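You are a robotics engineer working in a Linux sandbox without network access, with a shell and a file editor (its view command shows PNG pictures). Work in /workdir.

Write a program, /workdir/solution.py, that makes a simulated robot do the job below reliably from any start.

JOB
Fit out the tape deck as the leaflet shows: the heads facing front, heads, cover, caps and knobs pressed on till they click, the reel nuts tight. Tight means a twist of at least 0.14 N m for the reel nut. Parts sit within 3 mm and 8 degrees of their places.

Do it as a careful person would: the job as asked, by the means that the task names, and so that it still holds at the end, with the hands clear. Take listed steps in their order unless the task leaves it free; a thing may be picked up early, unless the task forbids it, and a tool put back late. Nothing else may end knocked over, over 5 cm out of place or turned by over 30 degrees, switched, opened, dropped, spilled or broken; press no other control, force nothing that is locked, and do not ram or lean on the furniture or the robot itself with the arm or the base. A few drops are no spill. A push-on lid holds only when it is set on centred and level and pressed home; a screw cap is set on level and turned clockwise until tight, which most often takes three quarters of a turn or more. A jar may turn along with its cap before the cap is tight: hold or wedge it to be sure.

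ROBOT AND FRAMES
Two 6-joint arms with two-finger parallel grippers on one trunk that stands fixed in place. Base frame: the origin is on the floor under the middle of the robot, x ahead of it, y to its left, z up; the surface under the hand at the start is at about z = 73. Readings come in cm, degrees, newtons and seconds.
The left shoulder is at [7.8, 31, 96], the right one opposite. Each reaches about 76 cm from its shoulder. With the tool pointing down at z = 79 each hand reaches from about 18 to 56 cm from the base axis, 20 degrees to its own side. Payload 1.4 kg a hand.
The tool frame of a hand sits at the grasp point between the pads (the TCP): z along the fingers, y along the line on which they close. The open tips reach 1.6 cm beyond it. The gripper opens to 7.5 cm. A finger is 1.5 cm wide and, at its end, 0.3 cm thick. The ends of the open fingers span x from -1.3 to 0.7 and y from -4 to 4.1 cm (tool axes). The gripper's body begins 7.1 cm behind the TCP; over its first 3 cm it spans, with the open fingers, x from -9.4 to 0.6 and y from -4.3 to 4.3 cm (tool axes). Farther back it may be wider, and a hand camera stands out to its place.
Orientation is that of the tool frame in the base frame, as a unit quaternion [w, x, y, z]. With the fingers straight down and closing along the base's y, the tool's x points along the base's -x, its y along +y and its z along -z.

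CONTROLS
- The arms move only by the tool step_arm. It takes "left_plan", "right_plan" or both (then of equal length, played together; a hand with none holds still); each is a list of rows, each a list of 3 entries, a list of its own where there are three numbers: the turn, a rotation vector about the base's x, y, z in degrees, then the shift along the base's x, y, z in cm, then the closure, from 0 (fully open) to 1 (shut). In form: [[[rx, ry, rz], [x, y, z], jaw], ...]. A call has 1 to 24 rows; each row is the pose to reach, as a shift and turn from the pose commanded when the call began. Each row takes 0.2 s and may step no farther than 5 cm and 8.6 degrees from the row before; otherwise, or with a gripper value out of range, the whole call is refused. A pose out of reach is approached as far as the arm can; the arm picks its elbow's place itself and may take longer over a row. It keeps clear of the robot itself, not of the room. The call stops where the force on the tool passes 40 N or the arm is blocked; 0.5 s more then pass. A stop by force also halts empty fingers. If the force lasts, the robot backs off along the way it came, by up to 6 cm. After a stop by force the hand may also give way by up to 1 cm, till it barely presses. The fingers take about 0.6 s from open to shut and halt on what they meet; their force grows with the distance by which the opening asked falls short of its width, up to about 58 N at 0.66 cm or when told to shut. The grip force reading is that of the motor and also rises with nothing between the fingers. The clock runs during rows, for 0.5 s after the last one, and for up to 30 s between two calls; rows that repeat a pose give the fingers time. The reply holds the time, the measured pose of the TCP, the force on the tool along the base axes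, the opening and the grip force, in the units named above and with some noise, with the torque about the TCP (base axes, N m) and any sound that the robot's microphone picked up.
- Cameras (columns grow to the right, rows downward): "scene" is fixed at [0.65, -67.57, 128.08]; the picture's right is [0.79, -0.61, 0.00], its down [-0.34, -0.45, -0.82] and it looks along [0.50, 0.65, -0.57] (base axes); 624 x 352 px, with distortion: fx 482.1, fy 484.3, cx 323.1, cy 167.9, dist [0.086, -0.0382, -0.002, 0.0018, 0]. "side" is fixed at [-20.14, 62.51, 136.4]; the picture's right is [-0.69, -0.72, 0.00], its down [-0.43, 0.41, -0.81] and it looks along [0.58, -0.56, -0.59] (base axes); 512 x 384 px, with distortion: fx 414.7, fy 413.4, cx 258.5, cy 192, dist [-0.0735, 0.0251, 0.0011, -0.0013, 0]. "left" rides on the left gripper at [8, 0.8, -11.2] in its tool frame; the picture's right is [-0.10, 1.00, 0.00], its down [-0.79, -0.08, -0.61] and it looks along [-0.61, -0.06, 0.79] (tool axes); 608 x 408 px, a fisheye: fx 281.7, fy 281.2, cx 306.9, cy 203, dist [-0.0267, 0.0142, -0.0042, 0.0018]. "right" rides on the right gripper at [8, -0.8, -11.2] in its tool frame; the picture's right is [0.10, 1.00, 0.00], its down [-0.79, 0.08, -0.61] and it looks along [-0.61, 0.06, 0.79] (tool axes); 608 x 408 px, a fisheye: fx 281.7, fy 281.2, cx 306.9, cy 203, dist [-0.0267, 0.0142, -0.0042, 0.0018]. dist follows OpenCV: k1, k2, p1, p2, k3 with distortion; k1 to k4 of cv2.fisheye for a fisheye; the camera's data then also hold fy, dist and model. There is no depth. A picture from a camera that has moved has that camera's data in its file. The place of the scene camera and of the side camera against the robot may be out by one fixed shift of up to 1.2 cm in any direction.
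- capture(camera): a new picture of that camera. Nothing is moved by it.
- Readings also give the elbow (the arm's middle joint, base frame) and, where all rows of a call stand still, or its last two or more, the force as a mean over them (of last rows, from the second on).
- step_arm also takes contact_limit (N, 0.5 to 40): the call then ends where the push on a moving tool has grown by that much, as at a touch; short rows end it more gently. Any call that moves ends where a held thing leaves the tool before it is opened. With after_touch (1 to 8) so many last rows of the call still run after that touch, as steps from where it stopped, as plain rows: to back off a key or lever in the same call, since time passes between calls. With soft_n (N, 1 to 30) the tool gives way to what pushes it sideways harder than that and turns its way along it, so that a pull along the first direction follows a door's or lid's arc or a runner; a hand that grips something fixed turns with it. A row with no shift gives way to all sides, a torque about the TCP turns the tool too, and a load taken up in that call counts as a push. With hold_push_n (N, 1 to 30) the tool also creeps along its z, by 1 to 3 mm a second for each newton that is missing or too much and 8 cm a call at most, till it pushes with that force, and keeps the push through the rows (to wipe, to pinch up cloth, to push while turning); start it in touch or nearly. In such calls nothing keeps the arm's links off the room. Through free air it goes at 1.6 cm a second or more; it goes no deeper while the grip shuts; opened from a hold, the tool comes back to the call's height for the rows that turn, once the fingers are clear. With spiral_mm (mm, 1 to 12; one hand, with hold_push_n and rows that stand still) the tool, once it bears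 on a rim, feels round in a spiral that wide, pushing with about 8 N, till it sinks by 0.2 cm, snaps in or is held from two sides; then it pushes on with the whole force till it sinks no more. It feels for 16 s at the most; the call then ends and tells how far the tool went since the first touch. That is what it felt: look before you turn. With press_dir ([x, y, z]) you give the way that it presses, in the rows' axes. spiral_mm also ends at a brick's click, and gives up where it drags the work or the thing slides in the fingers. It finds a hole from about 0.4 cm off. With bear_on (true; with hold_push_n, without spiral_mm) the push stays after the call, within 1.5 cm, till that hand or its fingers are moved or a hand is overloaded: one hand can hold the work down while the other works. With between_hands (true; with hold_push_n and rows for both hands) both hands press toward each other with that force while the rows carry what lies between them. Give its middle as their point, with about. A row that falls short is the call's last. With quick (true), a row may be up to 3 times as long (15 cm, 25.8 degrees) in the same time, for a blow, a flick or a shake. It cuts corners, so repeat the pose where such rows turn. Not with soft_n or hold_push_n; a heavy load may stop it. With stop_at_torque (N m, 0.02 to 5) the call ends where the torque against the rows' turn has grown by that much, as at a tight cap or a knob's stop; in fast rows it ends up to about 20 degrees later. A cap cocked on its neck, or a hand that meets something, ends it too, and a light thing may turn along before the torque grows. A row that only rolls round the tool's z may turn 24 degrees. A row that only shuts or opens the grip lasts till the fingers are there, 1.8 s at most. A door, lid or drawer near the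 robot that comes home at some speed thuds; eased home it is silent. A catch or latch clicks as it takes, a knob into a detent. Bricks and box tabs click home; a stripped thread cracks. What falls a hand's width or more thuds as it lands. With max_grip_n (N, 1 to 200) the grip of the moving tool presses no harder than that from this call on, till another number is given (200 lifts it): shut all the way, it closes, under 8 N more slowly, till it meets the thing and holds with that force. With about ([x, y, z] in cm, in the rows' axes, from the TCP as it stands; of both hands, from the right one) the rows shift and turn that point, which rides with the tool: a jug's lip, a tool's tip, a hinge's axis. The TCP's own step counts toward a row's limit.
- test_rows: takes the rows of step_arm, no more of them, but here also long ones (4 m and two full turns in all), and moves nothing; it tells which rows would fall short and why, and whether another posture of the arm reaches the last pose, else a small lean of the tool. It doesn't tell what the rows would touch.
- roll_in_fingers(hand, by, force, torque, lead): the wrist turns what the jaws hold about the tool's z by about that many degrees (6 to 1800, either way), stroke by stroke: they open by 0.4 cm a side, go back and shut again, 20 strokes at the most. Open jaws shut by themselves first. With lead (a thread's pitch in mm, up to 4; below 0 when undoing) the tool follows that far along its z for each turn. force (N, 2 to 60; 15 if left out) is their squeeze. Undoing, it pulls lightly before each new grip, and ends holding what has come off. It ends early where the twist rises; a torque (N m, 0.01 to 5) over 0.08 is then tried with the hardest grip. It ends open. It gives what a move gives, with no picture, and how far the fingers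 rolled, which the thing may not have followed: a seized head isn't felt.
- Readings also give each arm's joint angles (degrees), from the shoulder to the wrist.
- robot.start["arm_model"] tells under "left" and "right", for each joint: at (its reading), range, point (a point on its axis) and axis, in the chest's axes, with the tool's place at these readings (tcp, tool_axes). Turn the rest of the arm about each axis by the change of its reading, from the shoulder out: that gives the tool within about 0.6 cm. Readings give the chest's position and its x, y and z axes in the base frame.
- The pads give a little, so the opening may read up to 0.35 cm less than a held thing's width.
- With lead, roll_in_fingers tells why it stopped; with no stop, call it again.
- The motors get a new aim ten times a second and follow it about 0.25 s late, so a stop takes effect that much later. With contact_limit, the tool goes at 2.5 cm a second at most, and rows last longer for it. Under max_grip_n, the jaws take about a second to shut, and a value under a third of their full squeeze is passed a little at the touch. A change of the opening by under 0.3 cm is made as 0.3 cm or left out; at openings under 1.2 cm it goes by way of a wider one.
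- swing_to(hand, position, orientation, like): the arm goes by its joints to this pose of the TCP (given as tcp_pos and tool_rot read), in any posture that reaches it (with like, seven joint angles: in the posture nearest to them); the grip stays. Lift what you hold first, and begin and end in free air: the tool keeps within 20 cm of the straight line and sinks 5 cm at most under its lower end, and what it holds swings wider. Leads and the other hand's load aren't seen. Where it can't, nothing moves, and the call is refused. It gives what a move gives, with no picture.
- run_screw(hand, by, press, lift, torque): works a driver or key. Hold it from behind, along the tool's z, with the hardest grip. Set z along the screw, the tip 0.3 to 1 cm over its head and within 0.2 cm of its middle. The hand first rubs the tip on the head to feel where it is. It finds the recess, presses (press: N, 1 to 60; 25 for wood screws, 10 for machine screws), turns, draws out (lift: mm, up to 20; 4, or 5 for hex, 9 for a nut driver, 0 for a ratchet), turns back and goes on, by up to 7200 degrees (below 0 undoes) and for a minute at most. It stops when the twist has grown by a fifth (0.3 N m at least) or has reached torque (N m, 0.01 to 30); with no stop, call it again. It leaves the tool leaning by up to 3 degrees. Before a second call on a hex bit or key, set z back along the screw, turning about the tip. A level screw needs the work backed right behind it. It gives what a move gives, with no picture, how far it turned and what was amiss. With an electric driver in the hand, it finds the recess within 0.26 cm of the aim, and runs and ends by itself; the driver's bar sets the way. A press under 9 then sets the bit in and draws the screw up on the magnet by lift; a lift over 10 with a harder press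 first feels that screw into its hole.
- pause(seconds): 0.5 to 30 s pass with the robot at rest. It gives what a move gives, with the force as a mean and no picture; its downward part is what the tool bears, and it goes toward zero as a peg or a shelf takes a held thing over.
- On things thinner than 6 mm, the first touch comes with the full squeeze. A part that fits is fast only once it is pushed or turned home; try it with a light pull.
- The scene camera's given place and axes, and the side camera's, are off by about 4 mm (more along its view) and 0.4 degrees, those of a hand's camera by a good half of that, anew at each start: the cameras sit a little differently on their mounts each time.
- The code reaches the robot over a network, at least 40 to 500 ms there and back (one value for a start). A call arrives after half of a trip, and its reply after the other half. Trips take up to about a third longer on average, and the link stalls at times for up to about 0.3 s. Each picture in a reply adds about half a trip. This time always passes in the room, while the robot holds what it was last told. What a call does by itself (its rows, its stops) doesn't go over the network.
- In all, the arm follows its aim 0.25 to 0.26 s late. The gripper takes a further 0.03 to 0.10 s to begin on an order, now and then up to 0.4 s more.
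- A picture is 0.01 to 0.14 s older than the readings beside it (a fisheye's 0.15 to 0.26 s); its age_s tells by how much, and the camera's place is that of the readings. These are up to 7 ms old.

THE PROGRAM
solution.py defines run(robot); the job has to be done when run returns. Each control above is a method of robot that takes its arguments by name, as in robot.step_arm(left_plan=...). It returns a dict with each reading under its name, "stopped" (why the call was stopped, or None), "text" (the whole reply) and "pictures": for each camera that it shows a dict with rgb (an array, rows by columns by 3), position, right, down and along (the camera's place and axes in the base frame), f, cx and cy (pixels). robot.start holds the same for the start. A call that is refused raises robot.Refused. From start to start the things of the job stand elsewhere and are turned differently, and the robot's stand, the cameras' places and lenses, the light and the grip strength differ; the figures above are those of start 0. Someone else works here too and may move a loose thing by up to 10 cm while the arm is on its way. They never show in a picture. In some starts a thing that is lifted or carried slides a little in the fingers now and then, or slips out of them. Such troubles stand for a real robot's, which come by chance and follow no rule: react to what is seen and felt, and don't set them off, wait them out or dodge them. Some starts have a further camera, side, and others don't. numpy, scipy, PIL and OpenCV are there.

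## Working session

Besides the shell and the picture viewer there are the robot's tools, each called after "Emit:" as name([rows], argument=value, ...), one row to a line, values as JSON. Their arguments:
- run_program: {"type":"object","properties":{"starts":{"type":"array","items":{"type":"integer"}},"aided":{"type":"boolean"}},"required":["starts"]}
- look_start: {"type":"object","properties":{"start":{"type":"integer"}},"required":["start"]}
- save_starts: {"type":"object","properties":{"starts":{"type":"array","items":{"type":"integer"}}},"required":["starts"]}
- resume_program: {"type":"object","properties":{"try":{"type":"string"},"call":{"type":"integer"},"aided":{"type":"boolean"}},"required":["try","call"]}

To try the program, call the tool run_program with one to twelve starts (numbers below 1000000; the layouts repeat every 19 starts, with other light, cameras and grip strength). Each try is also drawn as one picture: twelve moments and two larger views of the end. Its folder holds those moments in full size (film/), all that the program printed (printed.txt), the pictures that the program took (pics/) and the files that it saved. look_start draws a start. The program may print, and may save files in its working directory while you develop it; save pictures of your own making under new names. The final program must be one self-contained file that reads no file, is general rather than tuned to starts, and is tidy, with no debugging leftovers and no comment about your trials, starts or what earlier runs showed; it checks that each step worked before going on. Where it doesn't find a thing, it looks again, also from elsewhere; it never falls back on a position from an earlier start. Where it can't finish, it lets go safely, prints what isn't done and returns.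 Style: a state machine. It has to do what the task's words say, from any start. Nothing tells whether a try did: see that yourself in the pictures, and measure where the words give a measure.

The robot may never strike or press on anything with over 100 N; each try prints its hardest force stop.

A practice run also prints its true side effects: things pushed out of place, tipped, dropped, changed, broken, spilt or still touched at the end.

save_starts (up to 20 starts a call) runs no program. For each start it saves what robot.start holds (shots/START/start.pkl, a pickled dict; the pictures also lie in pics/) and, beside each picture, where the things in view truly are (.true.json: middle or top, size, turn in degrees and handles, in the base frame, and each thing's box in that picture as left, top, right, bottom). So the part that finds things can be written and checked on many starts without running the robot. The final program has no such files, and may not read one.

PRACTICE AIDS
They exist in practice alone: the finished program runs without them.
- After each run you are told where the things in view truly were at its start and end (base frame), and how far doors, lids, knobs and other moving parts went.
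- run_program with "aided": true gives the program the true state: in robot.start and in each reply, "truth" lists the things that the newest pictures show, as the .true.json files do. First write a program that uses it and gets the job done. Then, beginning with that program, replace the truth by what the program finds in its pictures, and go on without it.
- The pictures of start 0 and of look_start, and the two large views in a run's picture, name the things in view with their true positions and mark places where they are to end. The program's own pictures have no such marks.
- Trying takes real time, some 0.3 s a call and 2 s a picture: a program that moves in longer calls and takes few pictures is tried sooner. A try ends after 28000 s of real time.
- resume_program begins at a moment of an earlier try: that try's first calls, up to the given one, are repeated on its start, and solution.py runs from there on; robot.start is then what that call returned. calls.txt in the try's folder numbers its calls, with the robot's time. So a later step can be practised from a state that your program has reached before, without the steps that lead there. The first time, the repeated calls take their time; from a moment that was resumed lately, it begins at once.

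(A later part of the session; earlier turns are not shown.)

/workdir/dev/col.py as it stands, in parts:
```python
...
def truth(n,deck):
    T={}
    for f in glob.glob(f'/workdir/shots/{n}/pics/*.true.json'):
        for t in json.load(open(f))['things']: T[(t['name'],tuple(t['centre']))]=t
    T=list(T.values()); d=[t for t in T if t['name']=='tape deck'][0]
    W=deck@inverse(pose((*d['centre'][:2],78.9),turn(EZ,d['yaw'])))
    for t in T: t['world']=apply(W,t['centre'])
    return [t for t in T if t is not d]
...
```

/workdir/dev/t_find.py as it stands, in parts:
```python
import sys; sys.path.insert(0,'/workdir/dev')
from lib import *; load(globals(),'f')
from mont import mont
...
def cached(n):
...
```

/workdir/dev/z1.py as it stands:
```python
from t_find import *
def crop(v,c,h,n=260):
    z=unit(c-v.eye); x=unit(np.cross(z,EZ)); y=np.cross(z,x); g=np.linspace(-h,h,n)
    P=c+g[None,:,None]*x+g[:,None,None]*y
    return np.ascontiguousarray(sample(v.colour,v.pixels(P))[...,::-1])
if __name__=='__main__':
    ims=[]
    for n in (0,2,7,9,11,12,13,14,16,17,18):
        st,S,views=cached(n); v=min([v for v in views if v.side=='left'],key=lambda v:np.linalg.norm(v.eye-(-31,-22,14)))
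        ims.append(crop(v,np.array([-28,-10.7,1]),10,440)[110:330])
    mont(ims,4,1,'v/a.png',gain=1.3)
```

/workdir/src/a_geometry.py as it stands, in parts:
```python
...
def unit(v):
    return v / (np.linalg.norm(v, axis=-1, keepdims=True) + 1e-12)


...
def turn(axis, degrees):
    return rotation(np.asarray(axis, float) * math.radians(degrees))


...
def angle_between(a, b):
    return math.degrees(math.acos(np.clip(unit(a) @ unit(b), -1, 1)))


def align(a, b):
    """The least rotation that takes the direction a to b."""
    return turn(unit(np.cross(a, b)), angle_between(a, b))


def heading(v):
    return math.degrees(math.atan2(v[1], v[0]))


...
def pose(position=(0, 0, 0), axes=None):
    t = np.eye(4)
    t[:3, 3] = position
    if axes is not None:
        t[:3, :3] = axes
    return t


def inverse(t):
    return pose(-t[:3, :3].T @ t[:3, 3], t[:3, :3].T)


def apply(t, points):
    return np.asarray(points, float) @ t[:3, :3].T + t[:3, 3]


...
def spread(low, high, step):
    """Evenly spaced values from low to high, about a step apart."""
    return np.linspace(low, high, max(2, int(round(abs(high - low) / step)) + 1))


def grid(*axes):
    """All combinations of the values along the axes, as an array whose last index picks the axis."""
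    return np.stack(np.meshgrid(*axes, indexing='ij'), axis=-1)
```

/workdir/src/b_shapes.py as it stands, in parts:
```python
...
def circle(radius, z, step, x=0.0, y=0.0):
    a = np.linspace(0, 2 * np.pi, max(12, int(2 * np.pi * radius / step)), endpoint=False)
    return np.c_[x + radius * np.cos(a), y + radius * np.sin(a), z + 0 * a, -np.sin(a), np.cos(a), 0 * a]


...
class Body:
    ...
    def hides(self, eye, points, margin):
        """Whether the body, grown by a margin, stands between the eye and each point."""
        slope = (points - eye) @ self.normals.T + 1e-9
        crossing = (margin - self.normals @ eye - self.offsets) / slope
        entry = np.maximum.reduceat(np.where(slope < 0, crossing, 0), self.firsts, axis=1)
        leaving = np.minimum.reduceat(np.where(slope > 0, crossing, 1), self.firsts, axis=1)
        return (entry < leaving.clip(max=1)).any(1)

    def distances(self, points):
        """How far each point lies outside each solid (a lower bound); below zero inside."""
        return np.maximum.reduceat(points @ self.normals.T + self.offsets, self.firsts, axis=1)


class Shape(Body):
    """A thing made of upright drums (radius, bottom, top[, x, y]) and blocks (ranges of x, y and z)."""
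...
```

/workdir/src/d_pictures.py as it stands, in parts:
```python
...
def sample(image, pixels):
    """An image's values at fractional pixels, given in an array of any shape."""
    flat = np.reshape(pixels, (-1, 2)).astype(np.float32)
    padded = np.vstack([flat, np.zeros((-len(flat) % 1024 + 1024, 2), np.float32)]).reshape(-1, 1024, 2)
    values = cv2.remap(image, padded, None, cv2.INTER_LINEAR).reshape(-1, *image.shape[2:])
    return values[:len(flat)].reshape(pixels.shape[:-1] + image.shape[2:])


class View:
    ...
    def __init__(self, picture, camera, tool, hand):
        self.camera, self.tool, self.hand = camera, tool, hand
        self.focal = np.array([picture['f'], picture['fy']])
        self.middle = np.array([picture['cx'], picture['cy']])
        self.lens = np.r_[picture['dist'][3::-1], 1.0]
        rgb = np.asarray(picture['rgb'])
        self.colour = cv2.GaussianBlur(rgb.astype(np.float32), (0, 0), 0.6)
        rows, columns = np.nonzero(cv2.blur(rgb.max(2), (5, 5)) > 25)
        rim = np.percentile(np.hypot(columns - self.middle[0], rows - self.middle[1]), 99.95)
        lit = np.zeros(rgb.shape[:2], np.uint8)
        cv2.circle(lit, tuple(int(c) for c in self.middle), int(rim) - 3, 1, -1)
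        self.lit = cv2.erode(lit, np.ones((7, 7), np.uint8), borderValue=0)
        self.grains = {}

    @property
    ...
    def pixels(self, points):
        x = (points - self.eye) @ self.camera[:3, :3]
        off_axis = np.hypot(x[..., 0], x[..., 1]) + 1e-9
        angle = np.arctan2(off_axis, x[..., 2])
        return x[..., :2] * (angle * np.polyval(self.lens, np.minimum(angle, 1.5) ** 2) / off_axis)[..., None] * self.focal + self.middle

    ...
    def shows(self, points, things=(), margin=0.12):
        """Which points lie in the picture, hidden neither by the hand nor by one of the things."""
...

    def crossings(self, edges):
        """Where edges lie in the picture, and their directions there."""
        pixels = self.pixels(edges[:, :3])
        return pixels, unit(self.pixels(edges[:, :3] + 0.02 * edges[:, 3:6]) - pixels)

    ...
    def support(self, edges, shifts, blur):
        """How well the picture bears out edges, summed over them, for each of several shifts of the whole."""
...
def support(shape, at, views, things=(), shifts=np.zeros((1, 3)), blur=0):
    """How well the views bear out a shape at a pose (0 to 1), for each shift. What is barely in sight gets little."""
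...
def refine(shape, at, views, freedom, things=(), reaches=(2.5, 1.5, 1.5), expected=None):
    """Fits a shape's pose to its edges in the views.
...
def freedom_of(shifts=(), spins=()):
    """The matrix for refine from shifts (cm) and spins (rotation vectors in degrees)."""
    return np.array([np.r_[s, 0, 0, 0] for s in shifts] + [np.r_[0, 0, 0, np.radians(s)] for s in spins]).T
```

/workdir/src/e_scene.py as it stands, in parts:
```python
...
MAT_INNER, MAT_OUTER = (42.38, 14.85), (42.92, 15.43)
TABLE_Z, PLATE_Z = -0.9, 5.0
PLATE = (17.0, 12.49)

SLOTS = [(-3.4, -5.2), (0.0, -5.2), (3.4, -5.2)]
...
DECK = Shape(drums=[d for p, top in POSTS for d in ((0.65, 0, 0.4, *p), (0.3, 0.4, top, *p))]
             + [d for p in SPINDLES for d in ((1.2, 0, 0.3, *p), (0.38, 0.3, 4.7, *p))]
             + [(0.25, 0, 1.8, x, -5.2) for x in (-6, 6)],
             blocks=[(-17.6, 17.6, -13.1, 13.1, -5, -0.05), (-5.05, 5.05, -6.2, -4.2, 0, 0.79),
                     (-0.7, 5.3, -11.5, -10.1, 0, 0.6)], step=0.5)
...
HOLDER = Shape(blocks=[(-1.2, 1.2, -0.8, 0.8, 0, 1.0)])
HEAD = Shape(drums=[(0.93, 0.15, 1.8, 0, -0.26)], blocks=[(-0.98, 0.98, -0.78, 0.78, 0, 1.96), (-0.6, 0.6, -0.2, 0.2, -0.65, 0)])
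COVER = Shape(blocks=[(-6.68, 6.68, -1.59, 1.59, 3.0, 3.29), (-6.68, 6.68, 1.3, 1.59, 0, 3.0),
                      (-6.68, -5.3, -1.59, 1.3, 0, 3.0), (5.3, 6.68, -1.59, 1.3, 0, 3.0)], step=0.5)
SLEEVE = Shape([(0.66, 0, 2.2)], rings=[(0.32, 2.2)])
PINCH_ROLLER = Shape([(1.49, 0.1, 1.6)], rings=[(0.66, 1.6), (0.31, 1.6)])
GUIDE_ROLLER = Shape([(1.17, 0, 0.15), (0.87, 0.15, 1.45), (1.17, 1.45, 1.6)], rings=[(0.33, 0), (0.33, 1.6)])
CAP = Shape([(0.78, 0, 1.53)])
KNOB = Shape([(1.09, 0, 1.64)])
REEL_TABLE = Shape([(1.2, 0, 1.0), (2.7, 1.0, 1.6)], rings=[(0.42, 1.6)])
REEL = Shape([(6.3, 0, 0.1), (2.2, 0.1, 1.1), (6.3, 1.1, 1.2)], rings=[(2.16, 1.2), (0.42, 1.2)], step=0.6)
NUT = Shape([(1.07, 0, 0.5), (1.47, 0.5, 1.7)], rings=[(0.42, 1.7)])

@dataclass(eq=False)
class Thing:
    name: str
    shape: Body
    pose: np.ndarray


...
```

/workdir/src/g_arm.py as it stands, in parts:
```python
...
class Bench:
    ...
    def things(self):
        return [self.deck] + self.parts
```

View /workdir/v/a.png

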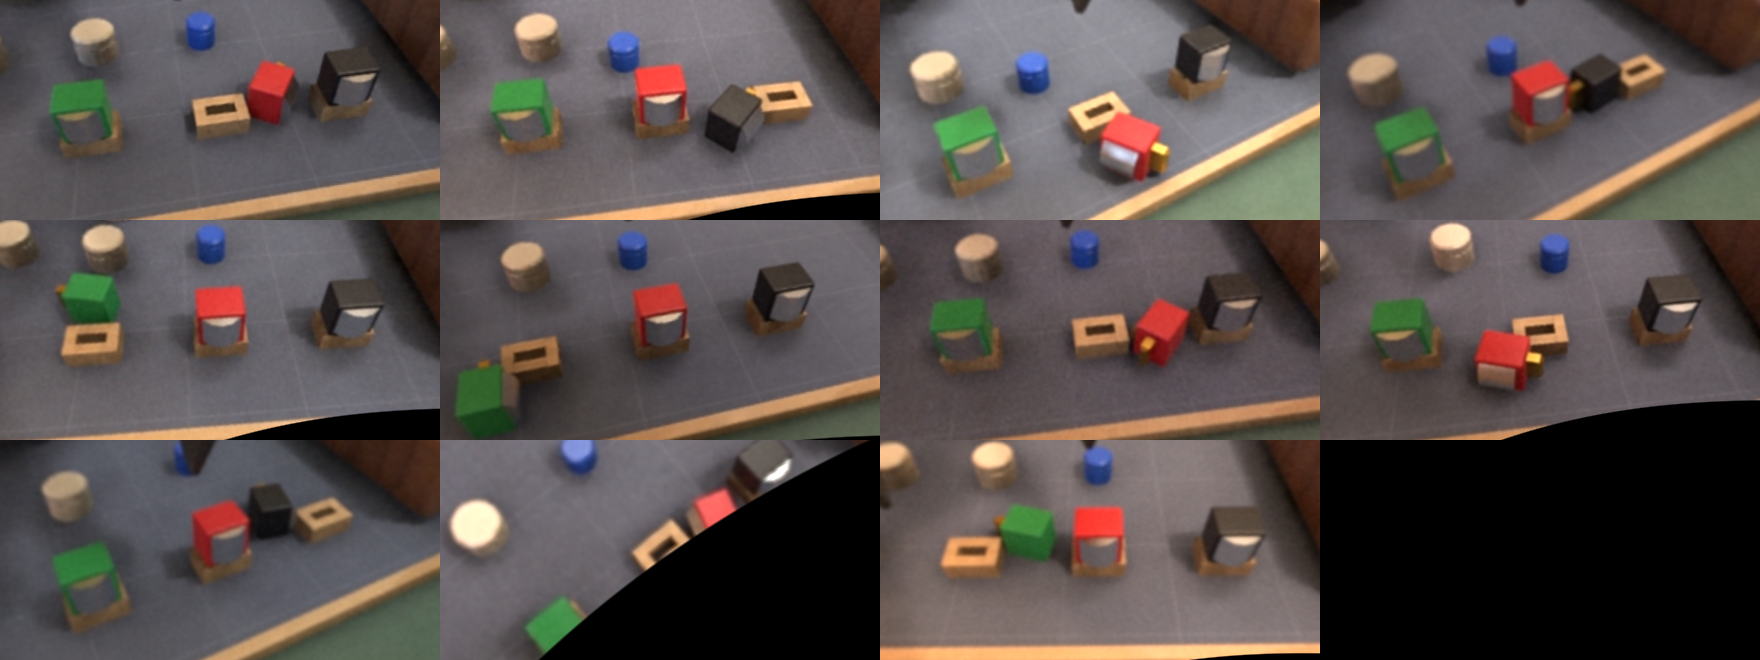

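```bash
cd /workdir; python - <<'E'
s=open('src/e_scene.py').read()
s=s.replace('''TABLE_Z, PLATE_Z = -0.9, 5.0
''','''TABLE_Z, PLATE_Z = -0.9, 5.0
TABLE_X, TABLE_Y = (-50.3, 52.0), (-19.5, 40.0)
''')
s=s.replace('''HEAD = Shape(''','''STAND = Shape([(2.4, 0, 3.2), (0.35, 3.2, 4.2)], step=0.6)
HEAD = Shape(''')
s=s.replace('''@dataclass(eq=False)
class Thing:
    name: str
    shape: Body
    pose: np.ndarray
''','''# Colours as brightness, warmth and greenness against the mat's (logarithmic), each with its spread
TINTS = np.array([[1 / 3, 1 / 3, 1 / 3], [0.5, 0, -0.5], [-0.25, 0.5, -0.25]])
BLACK, CHROME = ((-0.4, 0.08, 0.01), (0.28, 0.08, 0.05)), ((0.55, 0.08, 0.0), (0.45, 0.11, 0.05))
RED, GREEN = ((0.0, 0.55, -0.22), (0.45, 0.2, 0.09)), ((-0.2, -0.04, 0.31), (0.45, 0.12, 0.12))
BLUE, CREAM = ((0.1, -0.33, -0.05), (0.4, 0.14, 0.06)), ((0.58, 0.17, 0.03), (0.3, 0.08, 0.05))
AMBER, BRASS = ((0.2, 0.57, 0.15), (0.45, 0.13, 0.06)), ((-0.2, 0.48, 0.13), (0.5, 0.17, 0.07))
ORANGE, WOOD = ((0.15, 0.8, 0.1), (0.4, 0.16, 0.08)), ((0.35, 0.38, 0.05), (0.4, 0.11, 0.06))
SILVER, TAPE = ((0.5, 0.17, 0.02), (0.3, 0.09, 0.05)), ((-0.3, 0.4, -0.02), (0.35, 0.12, 0.06))
GREY_BLACK, SHADE = ((-0.28, 0.06, 0.01), (0.25, 0.07, 0.05)), ((-0.6, 0.1, 0.0), (0.5, 0.4, 0.15))
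FLOOR_TINTS = {TABLE_Z: (0.1, 0.05, 0.09), 0.0: (0, 0, 0), PLATE_Z: (0.92, 0.12, 0.03)}


def painted(colour, *points):
    """Spots on a thing's surface: rows of a place, the colour there and that colour's spread."""
    points = np.vstack([np.reshape(p, (-1, np.shape(p)[-1]))[:, :3] for p in points])
    return np.c_[points, np.tile(np.ravel(colour), (len(points), 1))]


def rings_of(colour, *rings):
    return painted(colour, *[circle(radius, z, 2.0) for radius, z in rings])


def head_spots(colour):
    return np.vstack([painted(colour, grid((-0.6, 0, 0.6), (-0.4, 0.5), (0, 1.96)), grid((-0.98, 0.98), (-0.4, 0.4), (0.4, 1.0, 1.6)),
                              grid((-0.6, 0, 0.6), (0.78,), (0.4, 1.6))),
                      painted(CHROME, grid((-0.3, 0.3), (-1.15,), (0.5, 1.0, 1.5))),
                      painted(BRASS, grid((-0.3, 0.3), (-0.2, 0.2), (-0.4,)), grid((-0.6, 0.6), (0,), (-0.4,)))])


@dataclass(eq=False)
class Kind:
    """A sort of part: its shape, the colours on it, how many there are and the ways in which it can lie."""
    name: str
    shape: Shape
    spots: np.ndarray
    count: int
    undersides: tuple  # the directions that may point down, the usual one first
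    round: bool = True
    reversible: bool = False
    stand: Shape = None  # what it may be kept on
    stand_height: float = 0.0


ENDS_OR_SIDE = (-EZ, EZ, EX)
HEADS = [Kind(f'{name} head', HEAD, head_spots(colour), 1, (EX, -EX, EY, EZ, -EY), round=False, stand=HOLDER, stand_height=1.0)
         for name, colour in (('erase', GREY_BLACK), ('record', RED), ('play', GREEN))]
SLEEVES = Kind('capstan sleeve', SLEEVE, rings_of(BRASS, (0.5, 0), (0.66, 0.6), (0.66, 1.6), (0.5, 2.2)), 1, (-EZ, EX), reversible=True)
PINCH_ROLLERS = Kind('pinch roller', PINCH_ROLLER, np.vstack([rings_of(BLACK, (1.1, 0.1), (1.49, 0.8), (1.1, 1.6)),
                                                              rings_of(BRASS, (0.5, 0.1), (0.5, 1.6))]), 1, (-EZ, EX), reversible=True)
GUIDE_ROLLERS = Kind('guide roller', GUIDE_ROLLER, np.vstack([rings_of(CHROME, (0.8, 0), (0.87, 0.8), (0.8, 1.6)),
                                                              rings_of(SHADE, (0.1, 0), (0.1, 1.6))[::2]]), 2, (-EZ, EX), reversible=True)
CAPS = Kind('cap', CAP, np.vstack([rings_of(BLUE, (0.55, 0), (0.78, 0.8), (0.55, 1.53), (0.1, 1.53)), rings_of(SHADE, (0.1, 0))]), 3, ENDS_OR_SIDE)
KNOBS = Kind('knob', KNOB, np.vstack([rings_of(CREAM, (0.75, 0), (1.09, 0.8), (0.75, 1.64), (0.1, 1.64)), rings_of(SHADE, (0.1, 0))]), 3, ENDS_OR_SIDE)
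COVERS = Kind('cover', COVER, painted(ORANGE, grid(spread(-6, 6, 2), (-1, 1), (3.0, 3.29)), grid(spread(-6, 6, 2), (1.3, 1.59), (1.5,)),
                                      grid((-6, 6), (-1.59,), (0.7, 1.5, 2.3))), 1, (-EZ, EZ, EY, -EY), round=False)
REEL_TABLES = Kind('reel table', REEL_TABLE, rings_of(BLACK, (0.9, 0), (2.2, 1.0), (1.2, 1.6), (2.2, 1.6)), 2, (-EZ, EZ, unit(np.array([1, 0, -1.5]))))
REELS = Kind('reel', REEL, rings_of(SILVER, (2.6, 0), (5.8, 0), (2.6, 1.2), (5.8, 1.2)), 2, (-EZ,), reversible=True, stand=STAND, stand_height=3.2)
NUTS = Kind('reel nut', NUT, rings_of(AMBER, (0.75, 0), (1.47, 1.1), (1.0, 1.7)), 2, ENDS_OR_SIDE)
HOLDERS = Kind('holder', HOLDER, painted(WOOD, grid((-0.95, 0, 0.95), (-0.55, 0.55), (1.0,)), grid((-0.6, 0.6), (-0.8, 0.8), (0.5,))), 3, (-EZ,), round=False)
KINDS = [REELS, COVERS, REEL_TABLES, NUTS, CAPS, PINCH_ROLLERS, KNOBS, *HEADS[::-1], SLEEVES, GUIDE_ROLLERS, HOLDERS]  # the plainest first


@dataclass(eq=False)
class Thing:
    name: str
    shape: Body
    pose: np.ndarray
    kind: Kind = None

    @property
    def centre(self):
        return apply(self.pose, self.shape.centre)
''')
open('src/e_scene.py','w').write(s)
E
cat > src/h_finding.py <<'E'


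# ---------------------------------------------------------------------------------------------- finding the parts

GOOD_SIGHT, FAIR_SIGHT = 1.0, 0.7
LEANING = unit(np.array([0.53, 0, -1]))  # what points down of a round part that stands on the mat's edge


def floor_heights(points, deck):
    on_deck = (abs(apply(inverse(deck.pose), points)[..., :2]) < DECK.high[:2]).all(-1)
    return np.where(on_deck, PLATE_Z, np.where((abs(points[..., :2]) < MAT_OUTER).all(-1), 0.0, TABLE_Z))


def balance(view, things):
    """Notes in a view what colour the mat has in it, as mat, table and deck show it."""
    points = grid(spread(-48, 48, 1.5), spread(-18, 21, 1.5), (0,)).reshape(-1, 3)
    points[:, 2] = floor_heights(points, things[0])
    points = points[view.shows(points, things) & (np.linalg.norm(points - view.eye, axis=1) < 45)]
    view.white = np.zeros(3)
    if len(points):
        view.white = np.median(view.tints(points) - [FLOOR_TINTS[z] for z in points[:, 2]], axis=0)


def likeness(tints, colour):
    return np.exp(-0.5 * np.sum(((tints - colour[..., :3]) / colour[..., 3:]) ** 2, axis=-1))


def colour_support(kind, at, views, things):
    """How well the colours in the views are those of a part at this pose (0 to 1)."""
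    total, count = 0.0, 3
    for view in views:
        spots = kind.spots[~kind.shape.hides(apply(inverse(at), view.eye), kind.spots[:, :3], -0.03)]
        points = apply(at, spots[:, :3])
        shown = view.shows(points, things)
        total, count = total + likeness(view.tints(points), spots[:, 3:])[shown].sum(), count + shown.sum()
    return total / count


def sight(kind, at, views, things):
    """How surely the views show a part at this pose, by its edges and its colours."""
    edges, colours = max(0.0, support(kind.shape, at, views, things)[0]), colour_support(kind, at, views, things)
    return edges + math.sqrt(edges * colours)


def likely_places(kind, views, things, area):
    """The places in an area (ranges of x and y) that have most of a kind's colour, the best first."""
    step, size = 0.3, min(kind.shape.high[:2])
    points = grid(np.arange(*area[:2], step), np.arange(*area[2:], step), (0,))[:, :, 0]
    floor, places = floor_heights(points, things[0]), []
    for height in {0.75 * kind.shape.high[2], kind.stand_height + 0.75 * kind.shape.high[2]}:
        points[..., 2] = floor + height
        flat = points.reshape(-1, 3)
        weights = [view.shows(flat, things[:1]) / np.linalg.norm(flat - view.eye, axis=1) ** 2 for view in views]
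        colour = sum(w * likeness(view.tints(flat), kind.spots[0, 3:]) for w, view in zip(weights, views)) / (sum(weights) + 2e-4)
        inner, outer = (cv2.GaussianBlur(colour.reshape(floor.shape), (0, 0), f * size / step) for f in (0.6, 1.6))
        blobs = cv2.GaussianBlur(inner - outer, (0, 0), max(0.1, 0.4 * (kind.shape.high[0] - size) / step))
        peaks = (blobs == cv2.dilate(blobs, np.ones((9, 9)))) & (blobs > 0.03)
        places += zip(blobs[peaks], points[peaks])
    return [place for _, place in sorted(places, key=lambda p: -p[0])]


def resting(shape, underside, place, floor, direction=0.0):
    """The pose of a shape that lies on a floor with its middle over a place."""
    axes = turn(EZ, direction) @ (turn(EX, 180) if underside[2] == 1 else align(underside, -EZ))
    return pose((*(place - axes @ shape.centre)[:2], floor - (shape.skin @ axes[2]).min()), axes)


def likely_poses(kind, place, deck):
    """The poses in which a part may lie about a place, in groups, the likeliest group first."""
    def poses(underside, floor):
        directions = (0,) if kind.round and abs(underside[2]) == 1 else range(0, 360, 15)
        return [resting(kind.shape, underside, place, floor, d) for d in directions]

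    floors = np.unique(floor_heights(place + circle(0.8, 0, 1)[:, :3], deck))
    if kind.stand:
        yield poses(-EZ, kind.stand_height + kind.shape.low[2])
    for underside in kind.undersides:
        group = [at for floor in floors for at in poses(underside, floor)]
        if kind.round and underside[2] == -1 and abs(max(abs(place[:2]) - MAT_OUTER)) < 2:
            group += poses(LEANING, TABLE_Z)[::6]
        yield group


def search(kind, poses, views, things, reach):
    """The best fit of a part's shape near any of some poses, as its sight and its pose."""
    shifts = grid(*[spread(-reach, reach, max(0.15, reach / 12))] * 2, (0,)).reshape(-1, 3)
    rough = []
    for at in poses:
        scores = support(kind.shape, at, views, things, shifts, 1.0)
        at = pose(shifts[np.argmax(scores)]) @ at
        rough.append((scores.max() + 0.3 * colour_support(kind, at, views, things), at))
    fits = [refine(kind.shape, at, views, freedom_of([0.3 * EX, 0.3 * EY], [8 * EZ]), things)
            for _, at in sorted(rough, key=lambda r: -r[0])[:3]]
    return max(((sight(kind, at, views, things), at) for at in fits), key=lambda fit: fit[0])


def fit_at(kind, place, views, things):
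    """The best fit of a part about a place, however it lies."""
    views = [view for view in views if view.shows(place[None], things[:1])[0] and np.linalg.norm(place - view.eye) < 48]
    best = 0.0, None
    for count, poses in enumerate(likely_poses(kind, place, things[0])):
        if not views or best[0] > GOOD_SIGHT + 0.15:
            break
        score, at = search(kind, poses, views, things, 0.6 + 0.4 * kind.shape.radius)
        best = max(best, (score - 0.04 * (count > 0), at), key=lambda fit: fit[0])
    if best[0] > 0.5:
        at = refine(kind.shape, best[1], views, freedom_of(np.diag([0.3, 0.3, 0.15]), np.diag([5, 5, 5])), things)
        best = max(best, (sight(kind, at, views, things) - 0.06, at), key=lambda fit: fit[0])
    return best


def overlap(a, b):
    """How deep two things reach into each other."""
    if np.linalg.norm(a.centre - b.centre) > a.shape.radius + b.shape.radius:
        return 0.0
    return max(-p.shape.distances(apply(inverse(p.pose) @ q.pose, np.vstack([q.shape.skin, q.shape.centre]))).min() for p, q in ((a, b), (b, a)))


def find(kind, count, views, things, area):
    """Up to so many parts of a kind that the views show in an area, beside the things that are known."""
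    found = []
    places = [p for p in likely_places(kind, views, things, area)
              if all(t.shape.distances(apply(inverse(t.pose), p[None])).min() > -0.2 for t in things)]
    for place in places[:2 * count + 4]:
        if any(np.linalg.norm((place - part.centre)[:2]) < min(kind.shape.high[:2]) for _, part in found):
            continue
        score, at = fit_at(kind, place, views, things)
        part = Thing(kind.name, kind.shape, at, kind)
        if score > FAIR_SIGHT and all(overlap(part, t) < 0.3 for t in things):
            found.append((score, part))
            part.score = score
        if sum(score > GOOD_SIGHT for score, _ in found) >= count:
            break
    chosen = []
    for _, part in sorted(found, key=lambda f: -f[0]):
        if len(chosen) < count and all(overlap(part, other) < 0.3 for other in chosen):
            chosen.append(part)
    return chosen


def stand_under(part):
    """The holder or stand on which a part is, if it is on one."""
    kind = part.kind
    if kind.stand and part.pose[2, 2] > 0.95 and abs(part.pose[2, 3] - kind.stand_height) < 0.35:
        at = pose((*part.pose[:2, 3], 0), turn(EZ, heading(part.pose[:3, 0])))
        return Thing('stand', kind.stand, at, HOLDERS if kind.stand is HOLDER else None)
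    return None
E
python - <<'E'
s=open('/workdir/src/d_pictures.py').read()
s=s.replace('''    def crossings(self''','''    def tints(self, points):
        """The colours at points, against the mat's."""
        return np.log(sample(self.colour, self.pixels(points)) + 10) @ TINTS.T - self.white

    def crossings(self''').replace("        self.grains = {}\n","        self.grains, self.white = {}, np.zeros(3)\n")
open('/workdir/src/d_pictures.py','w').write(s)
E
sed -i "s/load(globals(),'f')/load(globals())/" dev/t_find.py
cat > dev/t_parts.py <<'E'
from col import *
from z1 import crop
NM={'reel table':'reel table','full tape reel':'reel','empty tape reel':'reel','guide roller':'guide roller','pinch roller':'pinch roller','capstan sleeve':'capstan sleeve','reel nut':'reel nut','roller cap':'cap','control knob':'knob'}
def detect(n):
    st,S,views=cached(n); things=[Thing('deck',DECK,S['deck'])]; t0=time.time()
    for v in views: balance(v,things)
    for kind in KINDS:
        for p in find(kind,kind.count-sum(t.kind is kind for t in things),views,things,(-50,52,-19.5,22)):
            things.append(p)
            if stand_under(p): things.append(stand_under(p))
    T=truth(n,S['deck']); txt=''
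    for t in T:
        d=min([np.linalg.norm(p.centre-t['world']) for p in things if p.name==NM[t['name']]]+[99])
        if d>.3: txt+=' !!%s %s tilt %s off %.1f'%(t['name'],t['world'].round(1),t.get('tilt'),d)
    for kind in KINDS:
        P=[t for t in things if t.kind is kind]
        txt+=' | '+kind.name[:6]+('!!MISSING' if len(P)<kind.count else '')
        for p in P:
            if hasattr(p,'score'): txt+=' %.2f'%p.score+('' if p.pose[2,2]>.99 else '(T%.0f)'%angle_between(p.pose[:3,2],EZ))
    print(n,'%.0fs'%(time.time()-t0),txt,flush=True)
    pickle.dump([(t.name,t.kind.name if t.kind else None,t.pose) for t in things],open(f'dev/found{n}.pkl','wb'))
    return things,views
if __name__=='__main__':
    for n in map(int,sys.argv[1:]): detect(n)
E
export OMP_NUM_THREADS=1 OPENBLAS_NUM_THREADS=1; (timeout 500 python dev/t_parts.py 0 1 2 3 > /tmp/a.txt 2>&1 & timeout 500 python dev/t_parts.py 7 8 9 12 > /tmp/b.txt 2>&1; wait); cat /tmp/a.txt /tmp/b.txt
```

```text
0 100s  !!guide roller [ 30.7 -16.7   0.3] tilt 28 off 0.4 !!pinch roller [23.3  8.8  0.8] tilt 0 off 99.0 | reel 1.68 1.61 | cover 1.32 | reel t 1.57 1.36 | reel n 1.47 1.34 | cap 1.36 1.34 1.31 | pinch !!MISSING | knob 1.48 1.47 1.39 | play h 0.97 | record 0.86(T90) | erase  0.90 | capsta 1.09 | guide  1.56 1.44 | holder 1.19
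1 74s  !!guide roller [-38.3 -17.7  -0.1] tilt 0 off 74.0 !!pinch roller [23.2 -3.8  0.8] tilt 0 off 99.0 | reel 1.70 1.56 | cover 1.28 | reel t 1.50 1.48 | reel n 1.44 1.40 | cap 1.39 1.33 1.26 | pinch !!MISSING | knob 1.49 1.43 1.40 | play h 0.99 | record 1.17 | erase  0.92 | capsta 1.16 | guide  1.34 0.73(T90) | holder
2 92s  !!guide roller [-25.9 -17.   -0.1] tilt 0 off 49.7 | reel 1.63 1.47 | cover 1.40 | reel t 1.56 1.45 | reel n 1.50 1.32 | cap 1.36 1.33 1.07 | pinch  1.56 | knob 1.36 1.19 1.17 | play h 0.89 | record 0.90 | erase !!MISSING | capsta 1.23 | guide  1.46 0.80(T89) | holder 0.77
3 47s  | reel 1.66 1.64 | cover 1.37 | reel t 1.58 1.53 | reel n 1.47 1.43 | cap 1.45 1.43 1.35 | pinch  1.56 | knob 1.57 1.50 1.47 | play h 1.02 | record 1.16 | erase  0.96 | capsta 1.21 | guide  1.35 1.08(T28) | holder
7 80s  !!guide roller [-36.5 -18.    0.2] tilt 90 off 1.1 | reel 1.70 1.66 | cover 1.40 | reel t 1.54 1.48 | reel n 1.45 1.42 | cap 1.41 1.37 1.28 | pinch  1.51 | knob 1.47 1.40 1.35 | play h 1.04 | record 0.94(T90) | erase  0.88 | capsta 1.29 | guide  1.36 0.74(T28) | holder 1.00
8 72s  !!pinch roller [35.1 -0.1  0.8] tilt 0 off 99.0 | reel 1.67 1.65 | cover 1.50 | reel t 1.55 1.50 | reel n 1.38 1.29 | cap 1.39 1.37 1.30 | pinch !!MISSING | knob 1.51 1.48 1.44 | play h 0.99 | record 1.14 | erase  0.87 | capsta 1.12 | guide  1.47 1.15 | holder
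9 65s  !!guide roller [-34.8 -16.5   0.3] tilt 27 off 31.7 !!pinch roller [28.2 -0.   0.8] tilt 0 off 99.0 !!capstan sleeve [ 33.5 -14.8   1.1] tilt 0 off 1.0 | reel 1.67 1.56 | cover 1.35 | reel t 1.60 1.36 | reel n 1.39 1.29 | cap 1.39 1.35 1.30 | pinch !!MISSING | knob 1.39 1.38 1.29 | play h 1.06 | record 1.05 | erase  0.73(T90) | capsta 1.20 | guide !!MISSING 1.21 | holder 0.99
12 65s  !!reel table [-19.2  12.    0.8] tilt 0 off 0.3 !!full tape reel [-35.4   8.3   3.8] tilt 0 off 0.3 !!empty tape reel [35.6  7.7  3.8] tilt 0 off 0.4 !!guide roller [-45.9 -11.3  -0.1] tilt 0 off 79.1 !!guide roller [45.9 -0.1 -0.1] tilt 0 off 0.5 !!pinch roller [27.4 -3.1  0.8] tilt 0 off 99.0 !!capstan sleeve [ 36.5 -13.2   1.1] tilt 0 off 0.4 !!control knob [-33.8  -4.2   0.8] tilt 0 off 0.3 !!control knob [-41.   -5.2   0.8] tilt 0 off 0.4 | reel 1.66 1.60 | cover 1.42 | reel t 1.58 1.48 | reel n 1.51 1.36 | cap 1.43 1.31 1.27 | pinch !!MISSING | knob 1.54 1.47 1.43 | play h 0.87(T90) | record 1.08 | erase  0.87 | capsta 1.24 | guide  1.31 0.92(T90) | holder 1.23
```

```bash
cd /workdir; ls -la . src dev; wc -l src/*.py dev/*.py
```

```text
.:
total 48
drwxr-xr-x  9 agent agent 4096 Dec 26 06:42 .
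drwxr-xr-x 22 root  root  4096 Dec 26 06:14 ..
drwxr-xr-x  3 agent agent 4096 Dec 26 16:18 dev
drwxr-xr-x  2 agent agent 4096 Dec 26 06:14 pics
drwxr-xr-x 38 agent agent 4096 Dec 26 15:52 runs
drwxr-xr-x 21 agent agent 4096 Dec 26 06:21 shots
-rw-r--r--  1 agent agent 6371 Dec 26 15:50 solution.py
drwxr-xr-x  2 agent agent 4096 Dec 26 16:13 src
drwxr-xr-x  3 agent agent 4096 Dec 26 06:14 start0
drwxr-xr-x  2 agent agent 4096 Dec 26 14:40 v

dev:
total 151464
drwxr-xr-x 3 agent agent     4096 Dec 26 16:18 .
drwxr-xr-x 9 agent agent     4096 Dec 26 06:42 ..
drwxr-xr-x 2 agent agent     4096 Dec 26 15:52 __pycache__
-rw-r--r-- 1 agent agent      808 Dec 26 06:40 ba0.pkl
-rw-r--r-- 1 agent agent     2687 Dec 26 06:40 ba0.py
-rw-r--r-- 1 agent agent     4833 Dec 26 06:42 ba1.pkl
-rw-r--r-- 1 agent agent     2789 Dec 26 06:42 ba1.py
-rw-r--r-- 1 agent agent    16540 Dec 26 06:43 ba2.pkl
-rw-r--r-- 1 agent agent      834 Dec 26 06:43 ba2.py
-rw-r--r-- 1 agent agent     1510 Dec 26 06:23 base.py
-rw-r--r-- 1 agent agent     2116 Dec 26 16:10 col.py
-rw-r--r-- 1 agent agent      582 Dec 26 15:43 dbg.py
-rw-r--r-- 1 agent agent     1786 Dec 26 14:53 dims.py
-rw-r--r-- 1 agent agent     4564 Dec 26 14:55 dims2.py
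-rw-r--r-- 1 agent agent     1263 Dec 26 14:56 dims3.py
-rw-r--r-- 1 agent agent      968 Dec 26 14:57 dims4.py
-rw-r--r-- 1 agent agent     1215 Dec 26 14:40 fing.py
-rw-r--r-- 1 agent agent      481 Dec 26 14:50 fing2.py
-rw-r--r-- 1 agent agent     1411 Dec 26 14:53 fing3.py
-rw-r--r-- 1 agent agent     1145 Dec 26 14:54 fing4.py
-rw-r--r-- 1 agent agent     1727 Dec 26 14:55 fing5.py
-rw-r--r-- 1 agent agent     4422 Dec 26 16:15 found0.pkl
-rw-r--r-- 1 agent agent     4422 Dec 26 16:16 found1.pkl
-rw-r--r-- 1 agent agent     4422 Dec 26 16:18 found12.pkl
-rw-r--r-- 1 agent agent     4424 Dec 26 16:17 found2.pkl
-rw-r--r-- 1 agent agent     4601 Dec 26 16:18 found3.pkl
-rw-r--r-- 1 agent agent     4601 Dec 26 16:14 found7.pkl
-rw-r--r-- 1 agent agent     4422 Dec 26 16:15 found8.pkl
-rw-r--r-- 1 agent agent     4256 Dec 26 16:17 found9.pkl
-rw-r--r-- 1 agent agent     1380 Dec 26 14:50 fric.py
-rw-r--r-- 1 agent agent      777 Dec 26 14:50 fric2.py
-rw-r--r-- 1 agent agent      993 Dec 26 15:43 fric3.py
-rw-r--r-- 1 agent agent 77411582 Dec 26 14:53 fviews.pkl
-rw-r--r-- 1 agent agent     3445 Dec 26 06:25 geo.py
-rw-r--r-- 1 agent agent     1547 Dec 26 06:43 km.py
-rw-r--r-- 1 agent agent   590635 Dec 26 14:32 km2.pkl
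-rw-r--r-- 1 agent agent     1149 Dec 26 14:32 km2.py
-rw-r--r-- 1 agent agent     1510 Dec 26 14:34 km3.py
-rw-r--r-- 1 agent agent      298 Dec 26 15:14 layouts.py
-rw-r--r-- 1 agent agent     1565 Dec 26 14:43 lib.py
-rw-r--r-- 1 agent agent      624 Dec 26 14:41 mont.py
-rw-r--r-- 1 agent agent     1213 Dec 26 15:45 reelik.py
-rw-r--r-- 1 agent agent      545 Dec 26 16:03 room.py
-rw-r--r-- 1 agent agent      837 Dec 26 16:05 room2.py
-rw-r--r-- 1 agent agent     1221 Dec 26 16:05 room3.py
-rw-r--r-- 1 agent agent     1145 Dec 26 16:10 room4.py
-rw-r--r-- 1 agent agent     1423 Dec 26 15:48 stiff.py
-rw-r--r-- 1 agent agent    83407 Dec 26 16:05 surveys.pkl
-rw-r--r-- 1 agent agent     2977 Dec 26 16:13 t_find.py
-rw-r--r-- 1 agent agent     1429 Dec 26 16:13 t_parts.py
-rw-r--r-- 1 agent agent 76714094 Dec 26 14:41 views0.pkl
-rw-r--r-- 1 agent agent     6259 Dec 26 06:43 vis0.py
-rw-r--r-- 1 agent agent    13487 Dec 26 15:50 xp.py
-rw-r--r-- 1 agent agent      550 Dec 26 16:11 z1.py
-rw-r--r-- 1 agent agent     2084 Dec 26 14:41 zoom.py
-rw-r--r-- 1 agent agent      806 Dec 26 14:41 zoom2.py

src:
total 80
drwxr-xr-x 2 agent agent  4096 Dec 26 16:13 .
drwxr-xr-x 9 agent agent  4096 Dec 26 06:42 ..
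-rw-r--r-- 1 agent agent  2494 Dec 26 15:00 a_geometry.py
-rw-r--r-- 1 agent agent  4569 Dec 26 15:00 b_shapes.py
-rw-r--r-- 1 agent agent  4025 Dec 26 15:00 c_kinematics.py
-rw-r--r-- 1 agent agent  9427 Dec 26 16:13 d_pictures.py
-rw-r--r-- 1 agent agent 10169 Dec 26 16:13 e_scene.py
-rw-r--r-- 1 agent agent 13693 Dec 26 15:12 f_calibration.py
-rw-r--r-- 1 agent agent  7195 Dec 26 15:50 g_arm.py
-rw-r--r-- 1 agent agent  7512 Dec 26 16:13 h_finding.py
    93 src/a_geometry.py
    96 src/b_shapes.py
    72 src/c_kinematics.py
   181 src/d_pictures.py
   180 src/e_scene.py
   244 src/f_calibration.py
   156 src/g_arm.py
   147 src/h_finding.py
    36 dev/ba0.py
    48 dev/ba1.py
    16 dev/ba2.py
    25 dev/base.py
    33 dev/col.py
     9 dev/dbg.py
    33 dev/dims.py
    57 dev/dims2.py
    19 dev/dims3.py
    12 dev/dims4.py
    21 dev/fing.py
    10 dev/fing2.py
    21 dev/fing3.py
    23 dev/fing4.py
    34 dev/fing5.py
    24 dev/fric.py
    13 dev/fric2.py
    17 dev/fric3.py
    70 dev/geo.py
    27 dev/km.py
    20 dev/km2.py
    24 dev/km3.py
     7 dev/layouts.py
    36 dev/lib.py
    11 dev/mont.py
    19 dev/reelik.py
    10 dev/room.py
    13 dev/room2.py
    18 dev/room3.py
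    15 dev/room4.py
    23 dev/stiff.py
    42 dev/t_find.py
    24 dev/t_parts.py
   107 dev/vis0.py
   172 dev/xp.py
    11 dev/z1.py
    34 dev/zoom.py
    14 dev/zoom2.py
  2317 total
```

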